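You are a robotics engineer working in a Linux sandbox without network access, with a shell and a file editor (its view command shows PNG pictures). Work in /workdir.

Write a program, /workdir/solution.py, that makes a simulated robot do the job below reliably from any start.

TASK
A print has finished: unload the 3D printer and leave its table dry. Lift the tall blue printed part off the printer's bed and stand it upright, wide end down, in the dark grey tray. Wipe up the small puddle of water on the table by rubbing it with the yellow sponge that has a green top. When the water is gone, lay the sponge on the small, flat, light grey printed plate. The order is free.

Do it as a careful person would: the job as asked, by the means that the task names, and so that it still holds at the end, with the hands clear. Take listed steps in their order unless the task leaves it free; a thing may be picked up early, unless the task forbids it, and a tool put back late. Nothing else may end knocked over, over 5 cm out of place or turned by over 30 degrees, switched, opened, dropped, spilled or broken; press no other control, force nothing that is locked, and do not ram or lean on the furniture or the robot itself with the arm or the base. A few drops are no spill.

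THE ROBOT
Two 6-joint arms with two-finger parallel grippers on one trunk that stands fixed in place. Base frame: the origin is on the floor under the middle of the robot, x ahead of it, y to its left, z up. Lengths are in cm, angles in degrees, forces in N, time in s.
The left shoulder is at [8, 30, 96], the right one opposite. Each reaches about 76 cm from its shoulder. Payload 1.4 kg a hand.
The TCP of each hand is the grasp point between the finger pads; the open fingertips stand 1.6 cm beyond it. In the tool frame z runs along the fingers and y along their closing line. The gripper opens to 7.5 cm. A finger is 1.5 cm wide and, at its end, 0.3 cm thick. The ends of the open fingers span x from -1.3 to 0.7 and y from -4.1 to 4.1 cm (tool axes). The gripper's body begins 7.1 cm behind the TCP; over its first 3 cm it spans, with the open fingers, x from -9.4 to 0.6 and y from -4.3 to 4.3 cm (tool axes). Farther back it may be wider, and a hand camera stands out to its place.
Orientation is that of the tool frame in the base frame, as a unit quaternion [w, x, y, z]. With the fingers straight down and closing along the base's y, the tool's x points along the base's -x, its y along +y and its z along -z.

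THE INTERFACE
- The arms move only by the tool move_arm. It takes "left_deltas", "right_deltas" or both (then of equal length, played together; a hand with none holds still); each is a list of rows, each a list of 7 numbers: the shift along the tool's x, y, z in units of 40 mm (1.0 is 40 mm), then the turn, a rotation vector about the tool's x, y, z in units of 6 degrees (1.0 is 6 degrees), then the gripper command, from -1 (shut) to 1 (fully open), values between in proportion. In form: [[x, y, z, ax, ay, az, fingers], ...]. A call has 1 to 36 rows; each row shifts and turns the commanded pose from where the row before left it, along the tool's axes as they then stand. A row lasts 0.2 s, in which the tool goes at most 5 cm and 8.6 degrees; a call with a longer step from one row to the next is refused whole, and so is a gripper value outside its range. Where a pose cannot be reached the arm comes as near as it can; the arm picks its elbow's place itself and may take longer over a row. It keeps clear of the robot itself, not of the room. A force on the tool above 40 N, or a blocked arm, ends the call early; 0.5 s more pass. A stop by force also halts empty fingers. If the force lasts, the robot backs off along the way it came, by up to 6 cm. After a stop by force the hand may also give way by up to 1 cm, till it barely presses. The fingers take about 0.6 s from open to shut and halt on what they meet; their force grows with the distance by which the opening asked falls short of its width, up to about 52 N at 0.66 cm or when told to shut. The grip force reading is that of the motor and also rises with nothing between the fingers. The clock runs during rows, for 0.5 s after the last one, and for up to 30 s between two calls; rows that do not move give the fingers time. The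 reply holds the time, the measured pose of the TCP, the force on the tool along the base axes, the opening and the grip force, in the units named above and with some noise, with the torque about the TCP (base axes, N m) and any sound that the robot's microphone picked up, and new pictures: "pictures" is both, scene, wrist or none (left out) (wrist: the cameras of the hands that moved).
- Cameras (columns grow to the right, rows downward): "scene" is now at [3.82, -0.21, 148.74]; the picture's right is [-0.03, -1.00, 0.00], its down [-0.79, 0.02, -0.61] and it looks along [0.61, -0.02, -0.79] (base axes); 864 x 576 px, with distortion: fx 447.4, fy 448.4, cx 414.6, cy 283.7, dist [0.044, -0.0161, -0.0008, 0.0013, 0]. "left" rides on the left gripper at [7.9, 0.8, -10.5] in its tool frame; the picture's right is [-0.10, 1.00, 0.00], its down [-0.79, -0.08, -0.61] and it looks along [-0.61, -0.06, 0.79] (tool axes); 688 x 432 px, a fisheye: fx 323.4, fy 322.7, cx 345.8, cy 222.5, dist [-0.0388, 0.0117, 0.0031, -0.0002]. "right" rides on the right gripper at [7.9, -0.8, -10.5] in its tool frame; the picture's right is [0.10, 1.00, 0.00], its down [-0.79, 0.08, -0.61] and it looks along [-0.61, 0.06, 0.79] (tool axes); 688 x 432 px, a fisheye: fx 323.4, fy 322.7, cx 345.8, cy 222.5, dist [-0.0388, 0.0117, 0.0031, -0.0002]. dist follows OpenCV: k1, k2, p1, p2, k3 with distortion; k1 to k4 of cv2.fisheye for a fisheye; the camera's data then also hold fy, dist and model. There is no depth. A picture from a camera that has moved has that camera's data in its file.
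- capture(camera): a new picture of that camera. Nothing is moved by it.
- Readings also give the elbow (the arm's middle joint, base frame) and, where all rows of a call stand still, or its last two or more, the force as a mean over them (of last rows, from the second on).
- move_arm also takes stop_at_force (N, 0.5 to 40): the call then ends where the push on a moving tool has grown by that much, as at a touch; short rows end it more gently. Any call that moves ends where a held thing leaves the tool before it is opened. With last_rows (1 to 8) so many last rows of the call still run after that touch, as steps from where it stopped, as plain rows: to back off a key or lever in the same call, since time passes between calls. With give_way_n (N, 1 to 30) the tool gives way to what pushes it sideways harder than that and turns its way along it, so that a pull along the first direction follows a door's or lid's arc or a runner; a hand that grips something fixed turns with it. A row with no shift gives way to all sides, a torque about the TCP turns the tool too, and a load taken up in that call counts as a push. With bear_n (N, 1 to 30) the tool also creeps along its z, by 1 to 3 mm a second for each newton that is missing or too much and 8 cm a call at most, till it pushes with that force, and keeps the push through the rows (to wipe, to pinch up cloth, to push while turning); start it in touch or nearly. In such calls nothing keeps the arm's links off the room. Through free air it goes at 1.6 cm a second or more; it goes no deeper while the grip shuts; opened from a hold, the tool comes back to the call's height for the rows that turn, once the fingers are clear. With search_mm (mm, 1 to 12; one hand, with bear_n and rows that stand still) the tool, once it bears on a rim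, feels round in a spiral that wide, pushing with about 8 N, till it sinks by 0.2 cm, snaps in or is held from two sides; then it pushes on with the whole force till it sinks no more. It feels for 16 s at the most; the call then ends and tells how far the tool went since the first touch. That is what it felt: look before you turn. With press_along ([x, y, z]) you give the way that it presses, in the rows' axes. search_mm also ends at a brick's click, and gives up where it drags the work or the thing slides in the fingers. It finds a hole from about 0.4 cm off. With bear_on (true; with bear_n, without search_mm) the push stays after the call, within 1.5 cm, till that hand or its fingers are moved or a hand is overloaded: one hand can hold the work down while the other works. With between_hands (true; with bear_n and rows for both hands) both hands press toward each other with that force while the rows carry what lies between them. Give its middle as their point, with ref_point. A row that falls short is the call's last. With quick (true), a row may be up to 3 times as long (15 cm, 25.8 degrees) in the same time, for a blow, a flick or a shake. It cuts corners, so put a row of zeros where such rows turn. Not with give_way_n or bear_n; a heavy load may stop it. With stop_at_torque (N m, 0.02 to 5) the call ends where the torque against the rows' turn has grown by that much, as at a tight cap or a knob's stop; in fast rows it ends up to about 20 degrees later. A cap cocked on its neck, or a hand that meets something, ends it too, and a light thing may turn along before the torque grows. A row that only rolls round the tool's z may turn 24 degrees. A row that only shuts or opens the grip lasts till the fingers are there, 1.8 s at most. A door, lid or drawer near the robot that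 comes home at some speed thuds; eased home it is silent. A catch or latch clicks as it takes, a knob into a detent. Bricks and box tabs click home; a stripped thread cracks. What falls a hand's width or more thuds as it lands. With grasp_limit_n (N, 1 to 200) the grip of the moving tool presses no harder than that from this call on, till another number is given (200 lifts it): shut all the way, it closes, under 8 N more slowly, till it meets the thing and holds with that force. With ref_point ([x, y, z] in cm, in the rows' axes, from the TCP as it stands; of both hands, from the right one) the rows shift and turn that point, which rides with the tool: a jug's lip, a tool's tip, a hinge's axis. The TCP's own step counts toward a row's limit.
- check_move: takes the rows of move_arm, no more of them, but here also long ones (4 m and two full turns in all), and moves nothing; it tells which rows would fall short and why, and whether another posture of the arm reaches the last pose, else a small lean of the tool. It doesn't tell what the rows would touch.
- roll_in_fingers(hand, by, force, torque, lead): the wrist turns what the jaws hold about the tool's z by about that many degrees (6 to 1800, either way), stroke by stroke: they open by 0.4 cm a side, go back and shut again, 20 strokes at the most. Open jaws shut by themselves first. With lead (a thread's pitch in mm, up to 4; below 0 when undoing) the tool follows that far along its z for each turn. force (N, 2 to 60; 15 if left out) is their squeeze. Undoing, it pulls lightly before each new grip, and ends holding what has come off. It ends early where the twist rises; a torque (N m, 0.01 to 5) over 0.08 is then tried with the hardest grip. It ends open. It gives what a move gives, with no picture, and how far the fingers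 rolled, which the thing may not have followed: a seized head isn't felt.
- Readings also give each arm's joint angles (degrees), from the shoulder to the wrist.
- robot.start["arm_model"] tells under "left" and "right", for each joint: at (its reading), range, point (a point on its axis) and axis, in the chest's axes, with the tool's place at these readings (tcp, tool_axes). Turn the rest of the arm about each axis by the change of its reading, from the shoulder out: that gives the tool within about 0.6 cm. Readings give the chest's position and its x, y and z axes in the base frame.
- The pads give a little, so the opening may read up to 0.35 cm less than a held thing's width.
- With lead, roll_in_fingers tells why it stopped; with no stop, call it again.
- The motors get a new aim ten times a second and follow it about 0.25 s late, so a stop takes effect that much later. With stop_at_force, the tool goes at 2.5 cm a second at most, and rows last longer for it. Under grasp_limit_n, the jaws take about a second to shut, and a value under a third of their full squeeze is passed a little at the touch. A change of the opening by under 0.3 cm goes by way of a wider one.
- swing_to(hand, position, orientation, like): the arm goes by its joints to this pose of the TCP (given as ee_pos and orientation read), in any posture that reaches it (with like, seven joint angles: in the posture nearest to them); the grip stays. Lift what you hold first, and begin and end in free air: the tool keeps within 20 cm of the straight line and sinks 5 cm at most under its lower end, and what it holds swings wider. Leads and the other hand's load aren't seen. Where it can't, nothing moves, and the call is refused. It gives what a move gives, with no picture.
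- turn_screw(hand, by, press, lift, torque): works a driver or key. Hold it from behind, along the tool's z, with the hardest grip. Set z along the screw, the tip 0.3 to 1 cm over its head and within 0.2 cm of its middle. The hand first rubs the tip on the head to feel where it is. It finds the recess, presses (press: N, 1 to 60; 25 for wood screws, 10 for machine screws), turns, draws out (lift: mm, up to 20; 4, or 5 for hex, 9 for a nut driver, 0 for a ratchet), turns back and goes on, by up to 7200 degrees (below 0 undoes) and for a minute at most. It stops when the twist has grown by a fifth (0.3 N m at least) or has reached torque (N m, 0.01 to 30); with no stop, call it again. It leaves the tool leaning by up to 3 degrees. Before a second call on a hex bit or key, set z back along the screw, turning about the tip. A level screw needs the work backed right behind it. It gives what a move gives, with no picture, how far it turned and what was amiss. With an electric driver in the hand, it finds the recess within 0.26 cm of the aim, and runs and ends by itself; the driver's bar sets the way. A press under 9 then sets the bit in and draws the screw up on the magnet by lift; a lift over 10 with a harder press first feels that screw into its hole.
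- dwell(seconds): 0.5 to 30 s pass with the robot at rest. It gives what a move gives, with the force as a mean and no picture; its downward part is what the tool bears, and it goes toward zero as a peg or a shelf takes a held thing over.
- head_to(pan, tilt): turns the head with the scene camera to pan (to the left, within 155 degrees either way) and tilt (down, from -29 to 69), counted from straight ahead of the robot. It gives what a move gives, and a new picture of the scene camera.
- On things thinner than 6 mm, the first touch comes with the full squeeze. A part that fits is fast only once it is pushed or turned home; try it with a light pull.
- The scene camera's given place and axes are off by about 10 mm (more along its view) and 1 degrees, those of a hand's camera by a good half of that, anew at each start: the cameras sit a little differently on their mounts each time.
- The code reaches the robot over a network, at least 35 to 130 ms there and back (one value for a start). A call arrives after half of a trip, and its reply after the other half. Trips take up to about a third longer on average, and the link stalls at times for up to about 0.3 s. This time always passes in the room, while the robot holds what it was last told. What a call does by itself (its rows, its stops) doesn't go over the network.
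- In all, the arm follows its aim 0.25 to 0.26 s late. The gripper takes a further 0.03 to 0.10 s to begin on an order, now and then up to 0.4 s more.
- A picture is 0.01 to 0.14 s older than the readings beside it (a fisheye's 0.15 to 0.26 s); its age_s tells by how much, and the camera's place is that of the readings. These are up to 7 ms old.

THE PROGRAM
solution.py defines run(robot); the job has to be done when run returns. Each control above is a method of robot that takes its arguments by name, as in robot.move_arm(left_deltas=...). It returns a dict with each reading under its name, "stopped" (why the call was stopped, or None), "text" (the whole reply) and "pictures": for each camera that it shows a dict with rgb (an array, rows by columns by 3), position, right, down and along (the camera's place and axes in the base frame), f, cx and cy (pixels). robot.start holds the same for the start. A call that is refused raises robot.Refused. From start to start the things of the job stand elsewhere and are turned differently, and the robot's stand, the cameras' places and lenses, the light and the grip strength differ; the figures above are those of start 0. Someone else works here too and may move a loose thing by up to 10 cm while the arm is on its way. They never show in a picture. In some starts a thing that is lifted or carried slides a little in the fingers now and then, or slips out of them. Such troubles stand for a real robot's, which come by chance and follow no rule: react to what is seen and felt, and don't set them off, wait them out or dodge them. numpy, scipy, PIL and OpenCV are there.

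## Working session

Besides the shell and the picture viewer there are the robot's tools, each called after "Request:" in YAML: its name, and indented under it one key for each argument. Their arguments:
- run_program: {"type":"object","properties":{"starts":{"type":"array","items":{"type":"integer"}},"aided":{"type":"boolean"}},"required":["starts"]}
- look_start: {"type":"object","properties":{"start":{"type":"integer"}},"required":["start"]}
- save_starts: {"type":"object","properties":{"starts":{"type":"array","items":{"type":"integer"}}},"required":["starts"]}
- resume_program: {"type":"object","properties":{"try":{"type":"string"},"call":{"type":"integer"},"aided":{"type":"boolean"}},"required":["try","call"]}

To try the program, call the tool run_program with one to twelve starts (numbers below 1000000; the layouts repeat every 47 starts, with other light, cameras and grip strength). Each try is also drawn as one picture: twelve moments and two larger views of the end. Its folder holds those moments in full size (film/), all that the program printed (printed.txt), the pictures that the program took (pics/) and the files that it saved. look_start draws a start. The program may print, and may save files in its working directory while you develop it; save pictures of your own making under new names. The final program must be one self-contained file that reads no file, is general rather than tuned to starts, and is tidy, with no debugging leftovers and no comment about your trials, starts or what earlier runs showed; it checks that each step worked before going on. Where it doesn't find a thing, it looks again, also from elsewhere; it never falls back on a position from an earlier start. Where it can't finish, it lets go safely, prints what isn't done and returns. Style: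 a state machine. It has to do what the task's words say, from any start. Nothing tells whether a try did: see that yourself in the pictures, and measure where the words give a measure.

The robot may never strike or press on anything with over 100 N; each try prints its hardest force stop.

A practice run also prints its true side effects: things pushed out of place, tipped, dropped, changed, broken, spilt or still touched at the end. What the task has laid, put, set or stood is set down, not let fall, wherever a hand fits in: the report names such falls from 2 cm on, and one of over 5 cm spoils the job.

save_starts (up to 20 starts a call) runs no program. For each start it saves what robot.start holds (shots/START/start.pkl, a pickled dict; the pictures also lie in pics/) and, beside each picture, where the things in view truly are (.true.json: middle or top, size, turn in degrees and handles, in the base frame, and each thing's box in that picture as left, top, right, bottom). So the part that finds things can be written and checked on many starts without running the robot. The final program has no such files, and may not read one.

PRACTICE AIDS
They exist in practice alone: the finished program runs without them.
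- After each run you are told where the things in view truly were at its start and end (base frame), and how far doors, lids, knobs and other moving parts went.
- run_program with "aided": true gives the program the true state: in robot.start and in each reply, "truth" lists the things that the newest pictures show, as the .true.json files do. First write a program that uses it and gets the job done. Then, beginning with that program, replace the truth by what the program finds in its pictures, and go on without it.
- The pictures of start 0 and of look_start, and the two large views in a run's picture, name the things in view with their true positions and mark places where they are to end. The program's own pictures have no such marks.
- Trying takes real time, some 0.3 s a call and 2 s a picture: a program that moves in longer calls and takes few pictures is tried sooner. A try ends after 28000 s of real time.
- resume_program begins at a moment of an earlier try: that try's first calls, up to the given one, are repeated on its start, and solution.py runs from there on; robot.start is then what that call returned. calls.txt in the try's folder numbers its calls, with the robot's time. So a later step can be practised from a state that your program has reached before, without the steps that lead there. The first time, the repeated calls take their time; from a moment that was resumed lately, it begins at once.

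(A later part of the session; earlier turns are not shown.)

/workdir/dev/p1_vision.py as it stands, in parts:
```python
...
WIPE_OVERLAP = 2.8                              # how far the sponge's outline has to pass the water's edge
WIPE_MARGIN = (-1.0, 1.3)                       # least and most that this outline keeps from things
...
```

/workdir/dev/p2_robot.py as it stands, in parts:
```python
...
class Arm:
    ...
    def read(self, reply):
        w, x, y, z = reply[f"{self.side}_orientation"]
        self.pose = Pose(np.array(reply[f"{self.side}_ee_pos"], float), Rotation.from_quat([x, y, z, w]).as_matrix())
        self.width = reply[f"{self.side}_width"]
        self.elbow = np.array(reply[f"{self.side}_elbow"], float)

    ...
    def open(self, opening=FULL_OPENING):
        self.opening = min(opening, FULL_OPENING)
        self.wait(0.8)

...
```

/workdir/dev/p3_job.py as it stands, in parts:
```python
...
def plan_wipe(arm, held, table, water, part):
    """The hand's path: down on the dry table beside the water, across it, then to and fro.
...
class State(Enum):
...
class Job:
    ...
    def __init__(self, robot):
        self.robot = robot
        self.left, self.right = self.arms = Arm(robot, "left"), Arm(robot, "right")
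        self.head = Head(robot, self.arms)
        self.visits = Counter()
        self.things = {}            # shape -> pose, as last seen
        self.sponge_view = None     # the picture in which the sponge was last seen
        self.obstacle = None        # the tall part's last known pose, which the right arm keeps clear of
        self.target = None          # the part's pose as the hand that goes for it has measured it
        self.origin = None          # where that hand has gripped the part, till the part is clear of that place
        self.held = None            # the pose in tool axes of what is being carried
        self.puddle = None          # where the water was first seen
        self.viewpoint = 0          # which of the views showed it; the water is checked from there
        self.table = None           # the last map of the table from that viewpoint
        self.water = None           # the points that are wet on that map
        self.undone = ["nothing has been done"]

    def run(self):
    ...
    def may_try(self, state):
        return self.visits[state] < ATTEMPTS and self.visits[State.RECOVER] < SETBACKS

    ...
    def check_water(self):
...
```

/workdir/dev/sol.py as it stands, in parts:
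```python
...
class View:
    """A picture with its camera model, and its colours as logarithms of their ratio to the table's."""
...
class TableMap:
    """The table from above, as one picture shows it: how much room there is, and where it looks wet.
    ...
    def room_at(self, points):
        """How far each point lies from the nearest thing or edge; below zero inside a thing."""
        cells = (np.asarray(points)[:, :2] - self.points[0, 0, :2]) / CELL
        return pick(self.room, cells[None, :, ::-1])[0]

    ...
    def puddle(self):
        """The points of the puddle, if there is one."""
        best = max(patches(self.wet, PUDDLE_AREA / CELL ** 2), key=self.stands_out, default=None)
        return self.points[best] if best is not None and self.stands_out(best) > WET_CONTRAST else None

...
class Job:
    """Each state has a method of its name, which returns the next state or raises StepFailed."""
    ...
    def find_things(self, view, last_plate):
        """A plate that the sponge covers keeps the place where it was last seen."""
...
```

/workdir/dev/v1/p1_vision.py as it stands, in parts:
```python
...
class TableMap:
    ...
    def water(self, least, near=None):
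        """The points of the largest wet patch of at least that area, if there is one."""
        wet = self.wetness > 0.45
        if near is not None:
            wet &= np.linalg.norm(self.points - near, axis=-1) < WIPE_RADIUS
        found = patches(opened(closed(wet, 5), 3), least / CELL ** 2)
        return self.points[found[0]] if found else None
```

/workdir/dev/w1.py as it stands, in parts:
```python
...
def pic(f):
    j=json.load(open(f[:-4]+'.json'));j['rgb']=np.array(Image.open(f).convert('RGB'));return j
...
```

```bash
cd /workdir/dev; cat > sp4.py <<'E'
"""room beside the puddle and the planned margin, for all runs"""
from w1 import *
def one(d):
    num=lambda f:int(os.path.basename(f)[:3])
    fs=[f for f in sorted(glob.glob(d+'/pics/*scene.png')) if num(f)]
    if len(fs)<5: return None
    r=[]
    for f in fs:
        v=View(pic(f));T=TableMap(v,Job.find_things(J,v,None));w=T.puddle()
        if w is not None: r.append(round(float(T.room_at(w).min()),1))
    return (r[0] if r else 99),os.path.basename(d),int(os.path.basename(d).split('start')[1].split('_')[0])%47,r,len(fs)
if __name__=='__main__':
    with Pool() as P: R=[r for r in P.map(one,[d for d in sorted(glob.glob('/workdir/runs/*')) if int(os.path.basename(d)[:3])>=40]) if r]
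    for r in sorted(R)[:30]: print(r)
E
time python3 sp4.py; ls
```

```text
(2.1, '051_start165458', 18, [2.1, 2.7, 1.8, 2.0, 2.0], 7)
(2.5, '041_start399979', 9, [2.5, 2.5, 2.5, 2.5, 2.5, 2.5, 4.9], 10)
(2.5, '052_start374431', 29, [2.5, 2.3, 2.3, 2.3, 2.5], 7)
(3.3, '042_start639271', 24, [3.3, 3.3, 3.3, 3.3, 5.5], 7)
(4.0, '052_start427762', 15, [4.0, 4.0, 4.0, 4.0, 9.1], 7)
(4.2, '042_start228092', 1, [4.2, 3.9, 4.0, 4.0, 8.4], 7)
(4.3, '042_start233808', 30, [4.3, 4.2, 4.4, 4.1, 4.3], 7)
(4.5, '051_start767160', 26, [4.5, 4.6, 4.4, 4.5, 4.6], 7)
(4.8, '042_start857275', 42, [4.8, 4.8, 4.8, 4.8, 4.9, 5.2, 5.0, 5.0], 10)
(4.8, '052_start204798', 19, [4.8, 4.8, 4.9, 4.8, 10.0], 7)
(5.5, '041_start3', 3, [5.5, 5.5, 5.8, 5.8, 5.8], 7)
(5.5, '051_start797872', 0, [5.5, 5.4, 5.5, 5.4, 7.4], 7)
(5.6, '042_start274681', 13, [5.6, 5.6, 5.6, 5.6, 5.8], 7)
(5.8, '041_start371162', 3, [5.8, 5.8, 5.8, 5.9, 5.8], 7)
(6.0, '042_start433156', 4, [6.0, 6.0, 6.0, 6.0, 6.2], 12)
(6.0, '052_start433156', 4, [6.0, 6.0, 6.2, 6.0, 6.2], 7)
(6.0, '052_start693790', 23, [6.0, 6.0, 6.3, 6.0, 6.2], 7)
(6.1, '042_start487987', 33, [6.1, 6.1, 6.3, 6.1, 6.1], 7)
(6.1, '042_start819013', 38, [6.1, 6.3, 6.1, 6.1, 6.1], 7)
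(6.2, '042_start10112', 7, [6.2, 6.2, 6.2, 5.9, 6.4], 7)
(6.3, '052_start524467', 41, [6.3, 6.3, 6.3, 6.3, 10.6], 7)
(6.4, '052_start339780', 17, [6.4, 6.4, 6.5, 6.4, 6.3], 7)
(6.5, '041_start703206', 39, [6.5, 6.5, 6.8, 6.5, 6.5], 7)
(6.5, '042_start457096', 21, [6.5, 6.5, 6.5, 6.5, 10.9], 7)
(6.6, '052_start703206', 39, [6.6, 6.6, 6.8, 6.6, 6.6], 9)
(7.0, '051_start462817', 8, [7.0, 7.0, 7.0, 7.0, 10.2], 7)
(7.0, '052_start307725', 16, [7.0, 7.0, 7.0, 7.0, 7.9], 7)
(7.2, '051_start171725', 34, [7.2, 7.2, 7.4, 7.2, 7.3], 7)
(7.4, '051_start905113', 34, [7.4, 7.3, 7.5, 7.3, 7.4], 7)
(7.5, '051_start78348', 46, [7.5, 7.6, 7.7, 7.5, 7.6], 7)
a1.py
a2.py
a3.py
a4.py
build.sh
cam.py
chk.py
diag7.py
diag8.py
diag9.py
diag_head.py
e1.py
e2.py
e3.py
e4.py
e5.py
ed.py
final_v1.py
final_v2.py
final_v3.py
final_v4.py
h1.py
h2.py
harness.py
inject1.py
inject2.py
inject3.py
inject4.py
inject5.py
inject6.py
kin.py
lg.py
lib0.py
m0.jpg
m1.jpg
m2.jpg
m3.jpg
mont.py
ov.py
p1.bak
p1_vision.py
p2.bak
p2_robot.py
p3.bak
p3_job.py
reach.py
s1.pkl
s1.py
sol.py
sp.png
sp.py
sp2.py
sp3.py
sp4.py
sp_051.jpg
sp_052.jpg
summ.py
t1.py
t10.py
t11.py
t12.py
t13.py
t14.py
t15.py
t16.py
t17.py
t18.py
t19.py
t2.py
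t20.py
t21.py
t22.py
t23.py
t24.py
t25.py
t26.py
t27.py
t28.py
t29.py
t3.py
t30.py
t31.py
t4.py
t5.py
t6.py
t7.py
t8.py
t9.py
v1
w1.pkl
w1.py
w10.py
w11.py
w12.py
w13.py
w14.py
w15.pkl
w15.py
w16.py
w17.py
w18.py
w19.py
w2.py
w20.py
w21.py
w22.py
w23.py
w3.py
w4.py
w5.py
w6.py
w7.py
w8.py
w9.py
z.jpg
z.py
z1.jpg
real	4m13.469s
user	7m35.118s
sys	0m1.214s
```

```bash
cd /workdir; sed -n 1237,1500p solution.py; sed -n 55,70p solution.py
```

```text
    def approach_part(self):
        """Closes in on the stem by stages, measuring it anew at each."""
        arm, part = self.left, self.things[PART]
        arm.go_aside(34, 33, 0, 40)
        distances = [17.0, 8.0, 3.0]
        for _ in range(7):
            grip = plan_part_grip(arm, part)
            heading = arm.heading_to(grip.at)
            stage = grip.shifted(-distances[0] * towards(heading))
            if distances[0] > 10:
                arm.reach(Pose(stage.at, tool_axes(heading, min(lean_of(grip.axes[2]), 88))), FAST, 1.5)
            else:
                arm.reach(stage, SLOW, 0.6)
            seen = measure_part(arm.look(), part)
            if not seen:
                raise StepFailed("the hand camera does not see the blue part")
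            expected, part = part, levelled(seen, arm.pose)
            if np.linalg.norm(part.at - expected.at) < 0.7 + distances[0] / 4:
                distances.pop(0)
            if not distances:
                self.target = part
                return State.GRASP_PART
        raise StepFailed("the hand did not get in line with the blue part")

    def grasp_part(self):
        """Shuts the fingers once the hand camera shows the stem between them."""
        arm, part = self.left, self.target
        goal = plan_part_grip(arm, part)
        for _ in range(7):
            arm.reach(goal, GENTLE, 0.5)
            seen = measure_part(arm.look(), part)
            if not seen:    # the bed's edge hides the part from a hand that is too low
                goal = arm.raised(part.at[2] + PART_GRIP_HEIGHT + 1.5 - arm.pose.at[2])
                continue
            self.target = part = levelled(seen, arm.pose)
            hand = Pose.upright(arm.pose.at, arm.heading)
            depth, aside, above = hand.local(part.place(PART_GRIP_HEIGHT * UP))
            goal = plan_part_grip(arm, part)
            at_limit = hand.local(goal.at)[0] < 0.25
            if depth < GRIP_DEPTH[0] or (depth > GRIP_DEPTH[1] and not at_limit):
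                continue
            if abs(aside) < 0.6 and abs(above) < 0.8:
                break
            goal = arm.raised(above).shifted(aside * hand.axes[:, 1])
        else:
            raise StepFailed("the hand did not get round the blue part")
        if depth > GRIP_DEPTH[1] and self.visits[State.FETCH_PART] < 2:
            return State.FETCH_PART
        self.held = arm.pose.inverse() @ seen
        arm.height_error = part.at[2] - self.things[PART].at[2]
        arm.lean_error = lean_of(arm.pose.axes[2]) - lean_of(self.held.axes[:, 2])
        arm.shut(PART_GRIP_FORCE)
        if not 2.3 < arm.width < 3.8:
            arm.open()
            raise StepFailed("the fingers did not close on the stem")
        self.origin = arm.pose
        return State.LIFT_PART

    def fetch_part(self):
        """Slides a part at the end of the arm's reach a little nearer; lower down the fingers reach farther."""
        arm = self.left
        back = -towards(arm.heading)
        arm.reach(arm.raised(self.target.at[2] + PART_FETCH_HEIGHT - arm.pose.at[2]), GENTLE, 0.6)
        arm.shut(PINCH_FORCE)
        if arm.holding:
            arm.shift(1.8 * back + 0.3 * UP, speed=GENTLE / 2)
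        arm.let_go()
        arm.shift(1.5 * back + UP, 1.5 * back + 2 * UP, speed=GENTLE)
        return State.GRASP_PART

    def lift_part(self):
        """Lifts the part clear of the bed's clips, and sees that it is, before drawing it out of the printer."""
        arm = self.left
        for height in PART_LIFT + np.array([2.0, 3.5, 5.0]):
            arm.move(arm.raised(self.origin.at[2] + height - arm.pose.at[2]), speed=SLOW)
            _, seen = self.feel_and_see(arm, PART)
            if seen and self.held.inverse().at[2] > PART_LOOSE_HEIGHT and self.visits[State.REGRIP_PART] < 3:
                return State.REGRIP_PART
            if seen and (arm.pose @ self.held).at[2] > self.target.at[2] + PART_LIFT:
                break
        else:
            print("The blue part was not seen to come up.")
            return State.PUT_DOWN
        if on_bed(self.things[PART]):
            back = -towards(arm.heading)
            arm.shift(1.5 * back + UP, speed=1.0 if arm.spare_reach(arm.pose) < NEARLY_STRAIGHT else SLOW)
            way = back * (DRAW_OUT - flat_distance(arm.pose.at, self.origin.at))
            arm.shift(0.3 * way + UP, 0.7 * way, speed=SLOW)
        self.origin = None
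        return State.SET_PART

    def regrip_part(self):
        """Stands a part that has slid down in the fingers back where it was, to grip it anew."""
        arm = self.left
        arm.reach(arm.raised(self.target.at[2] - (arm.pose @ self.held).at[2]), GENTLE, 0.5)
        arm.let_go()
        return State.GRASP_PART

    def set_part(self):
        """Carries the part low till it hangs over the tray as that lies now, and lowers it till it stands."""
        arm = self.left
        for _ in range(5):
            self.feel_and_see(arm, PART)
            self.see_tray()
            goal = plan_set_down(arm, self.held, self.things)
            above = goal.shifted(HOVER * UP)
            if np.linalg.norm(above.at - arm.pose.at) < 3.5:
                break
            if arm.pose.at[2] > above.at[2] + 3:
                arm.shift(UP * (above.at[2] + 1 - arm.pose.at[2]))
            arm.reach(above, tolerance=1.0)
        else:
            raise StepFailed("the part did not get over the tray")
        if arm.touch_down(goal) > 1.6:
            arm.shift(HOVER * UP)
            raise StepFailed("the part came to rest above the tray's floor")
        self.obstacle = Pose.upright(at_height((arm.pose @ self.held).at, TABLE_Z + TRAY_FLOOR))
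        arm.let_go()
        self.leave(arm)
        return State.SURVEY

    def see_tray(self):
        """Finds the tray relative to the foot of the part in the hand."""
        for angles in HEAD_ANGLES:
            view = self.head.look(angles)
            part = (self.left.pose @ self.held).shifted(-self.left.height_error * UP)
            foot = find_foot(view, part)
            if foot:
                self.head.learn(FOOT, view, foot, part)
            self.head.hide_arms(view)
            view.hide(view.silhouette(PART.pieces, part), 3)
            tray = find_flat(view, TRAY, self.things[TRAY])
            if tray:
                self.things[TRAY] = tray
                return
            self.left.shift(8 * towards(self.left.heading + 135))
        raise StepFailed("the tray is not in sight")

    def tip_sponge(self):
        """Pushes a sponge that stands on its edge over, so that it lies with the green side up."""
        arm = self.right
        start, push = plan_tip(arm, self.things[SPONGE])
        arm.move(arm.stand_off(start, 7 * UP))
        arm.open(0.5)
        arm.reach(start, SLOW, 0.6)
        arm.shift(push, speed=SLOW)
        self.leave(arm)
        arm.open()
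        return State.SURVEY

    def grasp_sponge(self):
        """Lines the fingers up over the sponge before they sink: one that brushes it would tip it up."""
        arm, sponge = self.right, self.things[SPONGE]
        goals = [self.things[PLATE].at] if PLATE in self.things else []
        if self.water is not None:
            goals.append(self.puddle + 2 * towards(arm.heading_to(self.puddle)))
        grip, distance = plan_sponge_grip(arm, sponge, goals), 12.0
        for _ in range(9):
            arm.reach(arm.stand_off(grip, -distance * grip.axes[:, 2]),
                      *((FAST, 1.5) if distance > 10 else (SLOW, 0.3)))
            sponge = measure_flat(arm.look(), SPONGE, sponge, arm.pose)
            if not sponge:
                raise StepFailed("the hand camera does not see the sponge")
            grip = plan_sponge_grip(arm, sponge, goals)
            miss = np.abs(grip.local(arm.pose.at)[:2])
            if distance < 10 and miss[0] < 1.2 and miss[1] < 0.25 and arm.error(Pose(arm.pose.at, grip.axes)) < 1:
                break
            distance = 5.0 if miss.max() < 4 else 12.0
        else:
            raise StepFailed("the hand did not get over the sponge")
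        view, first_seen = self.sponge_view, self.things[SPONGE]
        if not view.fisheye and flat_distance(sponge.at, first_seen.at) < 3.5:
            self.head.learn(SPONGE, view, first_seen, Pose(at_height(sponge.at, first_seen.at[2]), sponge.axes))
        for distance in (4.2, 3.4, 2.4, 0.0):
            arm.reach(grip.shifted(-distance * grip.axes[:, 2]), SLOW, 0.35)
        held = arm.pose.inverse() @ sponge
        self.held = Pose(held.at * [1, 0, 1], tool_axes(0, lean_of(held.axes[:, 2])).T)
        arm.height_error = sponge.at[2] - first_seen.at[2]
        arm.shut(SPONGE_GRIP_FORCE)
        if arm.width < SPONGE_HOLD_WIDTH and self.may_try(State.GRASP_SPONGE):
            arm.open()
            raise StepFailed("the fingers have no good hold of the sponge")
        arm.shift(-6 * arm.pose.axes[:, 2])
        self.feel_and_see(arm, SPONGE)
        return State.CHECK_WATER

    def check_water(self):
        arm = self.right
        arm.go_aside(43, 42, 15, lean_of(self.held.axes[:, 2]))
        self.feel_and_see(arm, SPONGE)
        self.look_round((PLATE,))
        if arm.width < SPONGE_HOLD_WIDTH and self.may_try(State.PUT_DOWN):
            return State.PUT_DOWN
        if self.water is not None and self.may_try(State.WIPE):
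            return State.WIPE
        return State.LAY_SPONGE

    def wipe(self):
        arm = self.right
        path = plan_wipe(arm, self.held, self.table, self.water, self.obstacle)
        arm.move(arm.stand_off(path[0].shifted(HOVER * UP), 3 * UP))
        arm.touch_down(path[0])
        arm.shift(*np.diff([pose.at for pose in path], axis=0), speed=6.0)
        arm.shift(HOVER * UP)
        return State.CHECK_WATER

    def lay_sponge(self):
        """Measures the plate with the hand camera, past the sponge, and lowers the sponge on to it."""
        arm, plate, part = self.right, self.things.get(PLATE), self.obstacle
        if not plate:
            raise StepFailed("the plate is not in sight")
        seen = None
        for lookout in plan_lookouts(arm, plan_lay(arm, self.held, plate, part), part):
            arm.reach(lookout, FAST, 1.5)
            view, _ = self.feel_and_see(arm, SPONGE)
            view.hide(view.silhouette(SPONGE.pieces, arm.pose @ self.held), 12)
            view.balance(plate.at)
            seen = measure_flat(view, PLATE, plate.shifted(arm.height_error * UP), arm.pose)
            if seen:
                break
        if not (seen and flat_distance(seen.at, plate.at) < 3.2) and self.visits[State.LAY_SPONGE] < 3:
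            raise StepFailed("the hand camera does not show the plate where it was seen from afar")
        goal = plan_lay(arm, self.held, seen or plate.shifted(arm.height_error * UP), part)
        arm.move(goal.shifted(HOVER * UP), speed=STEADY)
        arm.touch_down(goal)
        arm.shift(SINK_STEP * UP, speed=SLOW)
        arm.let_go()
        self.leave(arm)
        return State.SURVEY

    def recover(self):
        """Takes up the work again with what is still in a hand; clears an empty hand away."""
        for arm in self.arms:
            arm.wait(1.2)   # fingers that have lost their load take this long to shut
        carrying = State.LIFT_PART if self.origin else State.SET_PART
        for arm, last_step, first_step in ((self.left, carrying, carrying),
                                           (self.right, State.LAY_SPONGE, State.CHECK_WATER)):
            if arm.holding and self.may_try(last_step):
                return first_step
            if arm.holding and self.visits[State.PUT_DOWN] < ATTEMPTS:
                return State.PUT_DOWN
        for arm in self.arms:
            if arm.pose.at[0] > 26:
                arm.open()
                self.leave(arm)
        return State.SURVEY

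    def put_down(self):
        """Sets the thing in the hand back, or on a free spot of the table, to grip it anew or to give up on it."""
        if self.left.holding:
            arm, goal = self.left, self.origin or plan_put_down(self.left, self.held, self.table, None)
        else:
            arm, goal = self.right, plan_put_down(self.right, self.held, self.table, self.obstacle)
        arm.rise_to(goal.at[2] + HOVER)
        arm.move(goal.shifted(HOVER * UP), speed=STEADY)
        arm.touch_down(goal)
        arm.let_go()
        self.leave(arm)
        return State.SURVEY


def run(robot):
    Job(robot).run()
PART_LIFT, DRAW_OUT = 4.0, 14.0                 # the part's way out of the printer
CREEP = 0.8                                     # how far the soft arm gives way outward as its load touches down
SPONGE_GRIP_HEIGHT = 2.2
SPONGE_HOLD_WIDTH = 2.8                         # a narrower grip has the sponge only by its edge or on its side
PART_GRIP_FORCE, PINCH_FORCE, SPONGE_GRIP_FORCE = 200, 15, 12
PUDDLE_AREA, DROP_AREA = 9.0, 2.0               # least wet areas, before and after wiping
WET_CONTRAST, SPECK_CONTRAST = 0.035, 0.015     # how much darker than the table these are, and smaller specks
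WIPE_RADIUS = 8.0                               # how far from the puddle's middle drops are looked for
WIPE_OVERLAP = 2.8                              # how far the sponge's outline has to pass the water's edge
WIPE_MARGIN = (-1.0, 1.3)                       # least and most that this outline keeps from things
FARTHEST_MOVE = 14.0                            # how far a loose thing may lie from where it was last seen
ATTEMPTS, SETBACKS = 6, 20                      # tries at one step, and failed steps in all


class StepFailed(Exception):
    """A step did not have the result that it should have."""
```

View /workdir/runs/052_start433156/film.png

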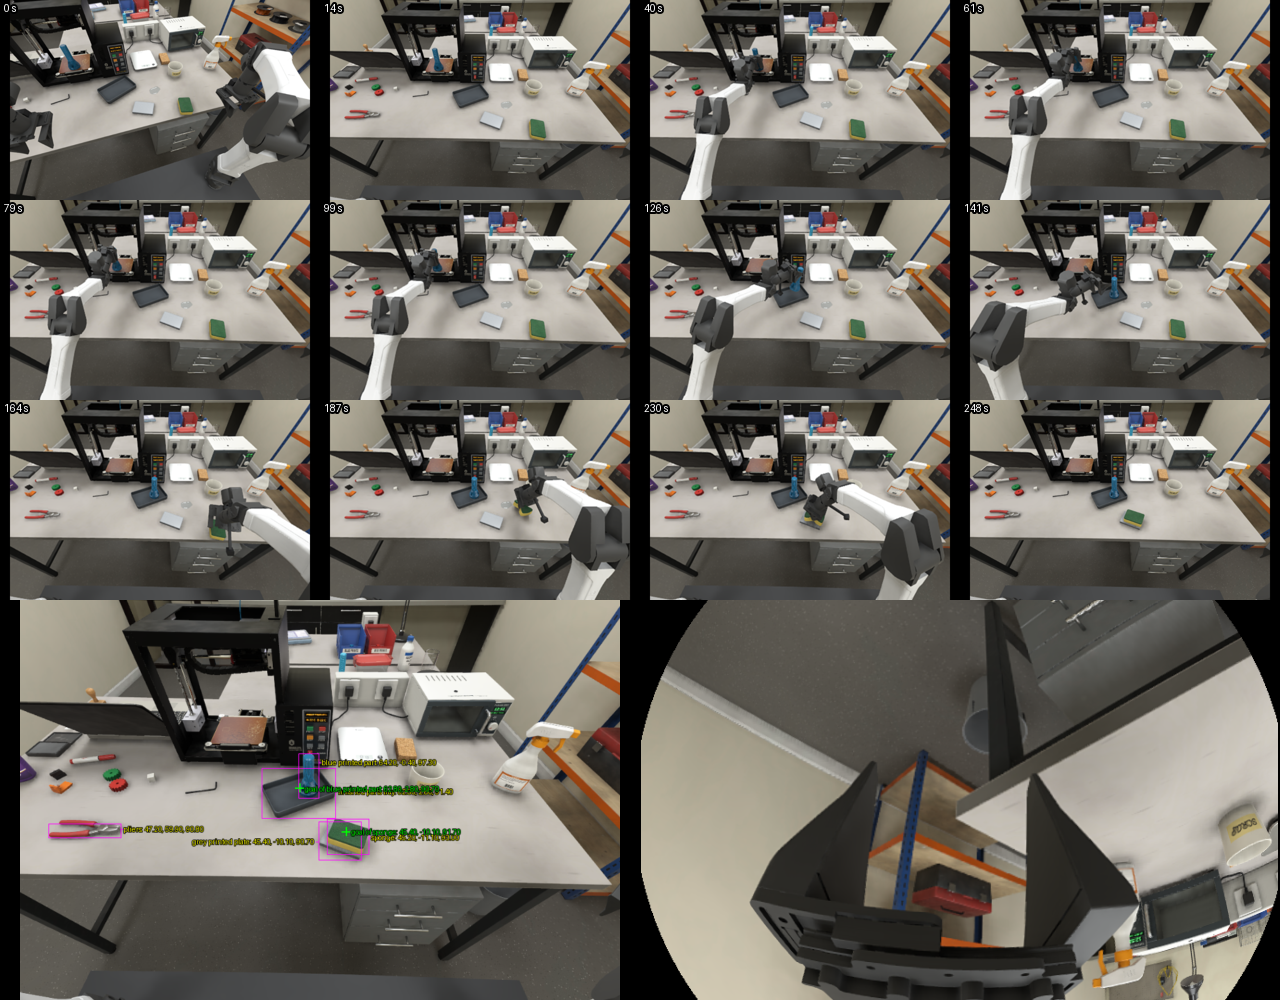

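```bash
cd /workdir/dev && cat p1_vision.py p2_robot.py p3_job.py | cmp - final_v4.py && python3 - <<'E'
s=open('p3_job.py').read()
def rep(a,b):
    global s
    assert s.count(a)==1,a
    s=s.replace(a,b)
rep('''        self.water = None           # the points that are wet on that map
''','''        self.water = None           # the points that are wet on that map
        self.cramped = None         # those of them that lay close to a thing when they were wiped
''')
rep('''    def check_water(self):
        arm = self.right
''','''    def check_water(self):
        """Close to a thing the strokes end short and can leave a trace too faint to see, so there it wipes twice."""
        arm = self.right
''')
rep('''            return State.PUT_DOWN
        if self.water is not None and self.may_try(State.WIPE):
''','''            return State.PUT_DOWN
        if self.water is None and self.visits[State.WIPE] == 1:
            self.water = self.cramped
        if self.water is not None and self.may_try(State.WIPE):
''')
rep('''        path = plan_wipe(arm, self.held, self.table, self.water, self.obstacle)
''','''        cramped = self.table.room_at(self.water) < WIPE_OVERLAP + WIPE_MARGIN[1]
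        self.cramped = self.water[cramped] if cramped.any() else None
        path = plan_wipe(arm, self.held, self.table, self.water, self.obstacle)
''')
open('p3_job.py','w').write(s)
E
./build.sh final; diff final_v4.py ../solution.py; awk 'length>120' ../solution.py | head
python3 - <<'E'
import glob,os,random
used={int(os.path.basename(d).split('start')[1].split('_')[0]) for d in glob.glob('/workdir/runs/*start*')}|{int(os.path.basename(d)) for d in glob.glob('/workdir/shots/*') if os.path.basename(d).isdigit()}
random.seed(905)
def pick(l):
    while True:
        n=random.randrange(1000,21000)*47+l
        if n not in used: used.add(n);return n
print([374431]+[pick(l) for l in (29,29,29,9,9,18,18,24,15,1,30)])
L=[l for l in range(47) if l not in (11,29,9,18,24,15,1,30)];random.shuffle(L)
print([pick(l) for l in L[:12]],L[:12]);print([pick(l) for l in L[12:24]],L[12:24])
E
```

```text
1506 ../solution.py
1110a1111
>         self.cramped = None         # those of them that lay close to a thing when they were wiped
1424a1426
>         """Close to a thing the strokes end short and can leave a trace too faint to see, so there it wipes twice."""
1430a1433,1434
>         if self.water is None and self.visits[State.WIPE] == 1:
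>             self.water = self.cramped
1436a1441,1442
>         cramped = self.table.room_at(self.water) < WIPE_OVERLAP + WIPE_MARGIN[1]
>         self.cramped = self.water[cramped] if cramped.any() else None
[374431, 579539, 581466, 876062, 788669, 82729, 256826, 645140, 261767, 954021, 108759, 842693]
[239539, 858725, 678318, 75394, 215683, 209455, 185917, 576711, 772229, 750042, 350510, 429341] [27, 35, 14, 6, 0, 23, 32, 21, 19, 16, 31, 43]
[606085, 713156, 168305, 221947, 575001, 671899, 595178, 539993, 521477, 227195, 648229, 541983] [20, 25, 45, 13, 3, 34, 17, 10, 12, 44, 5, 26]
```

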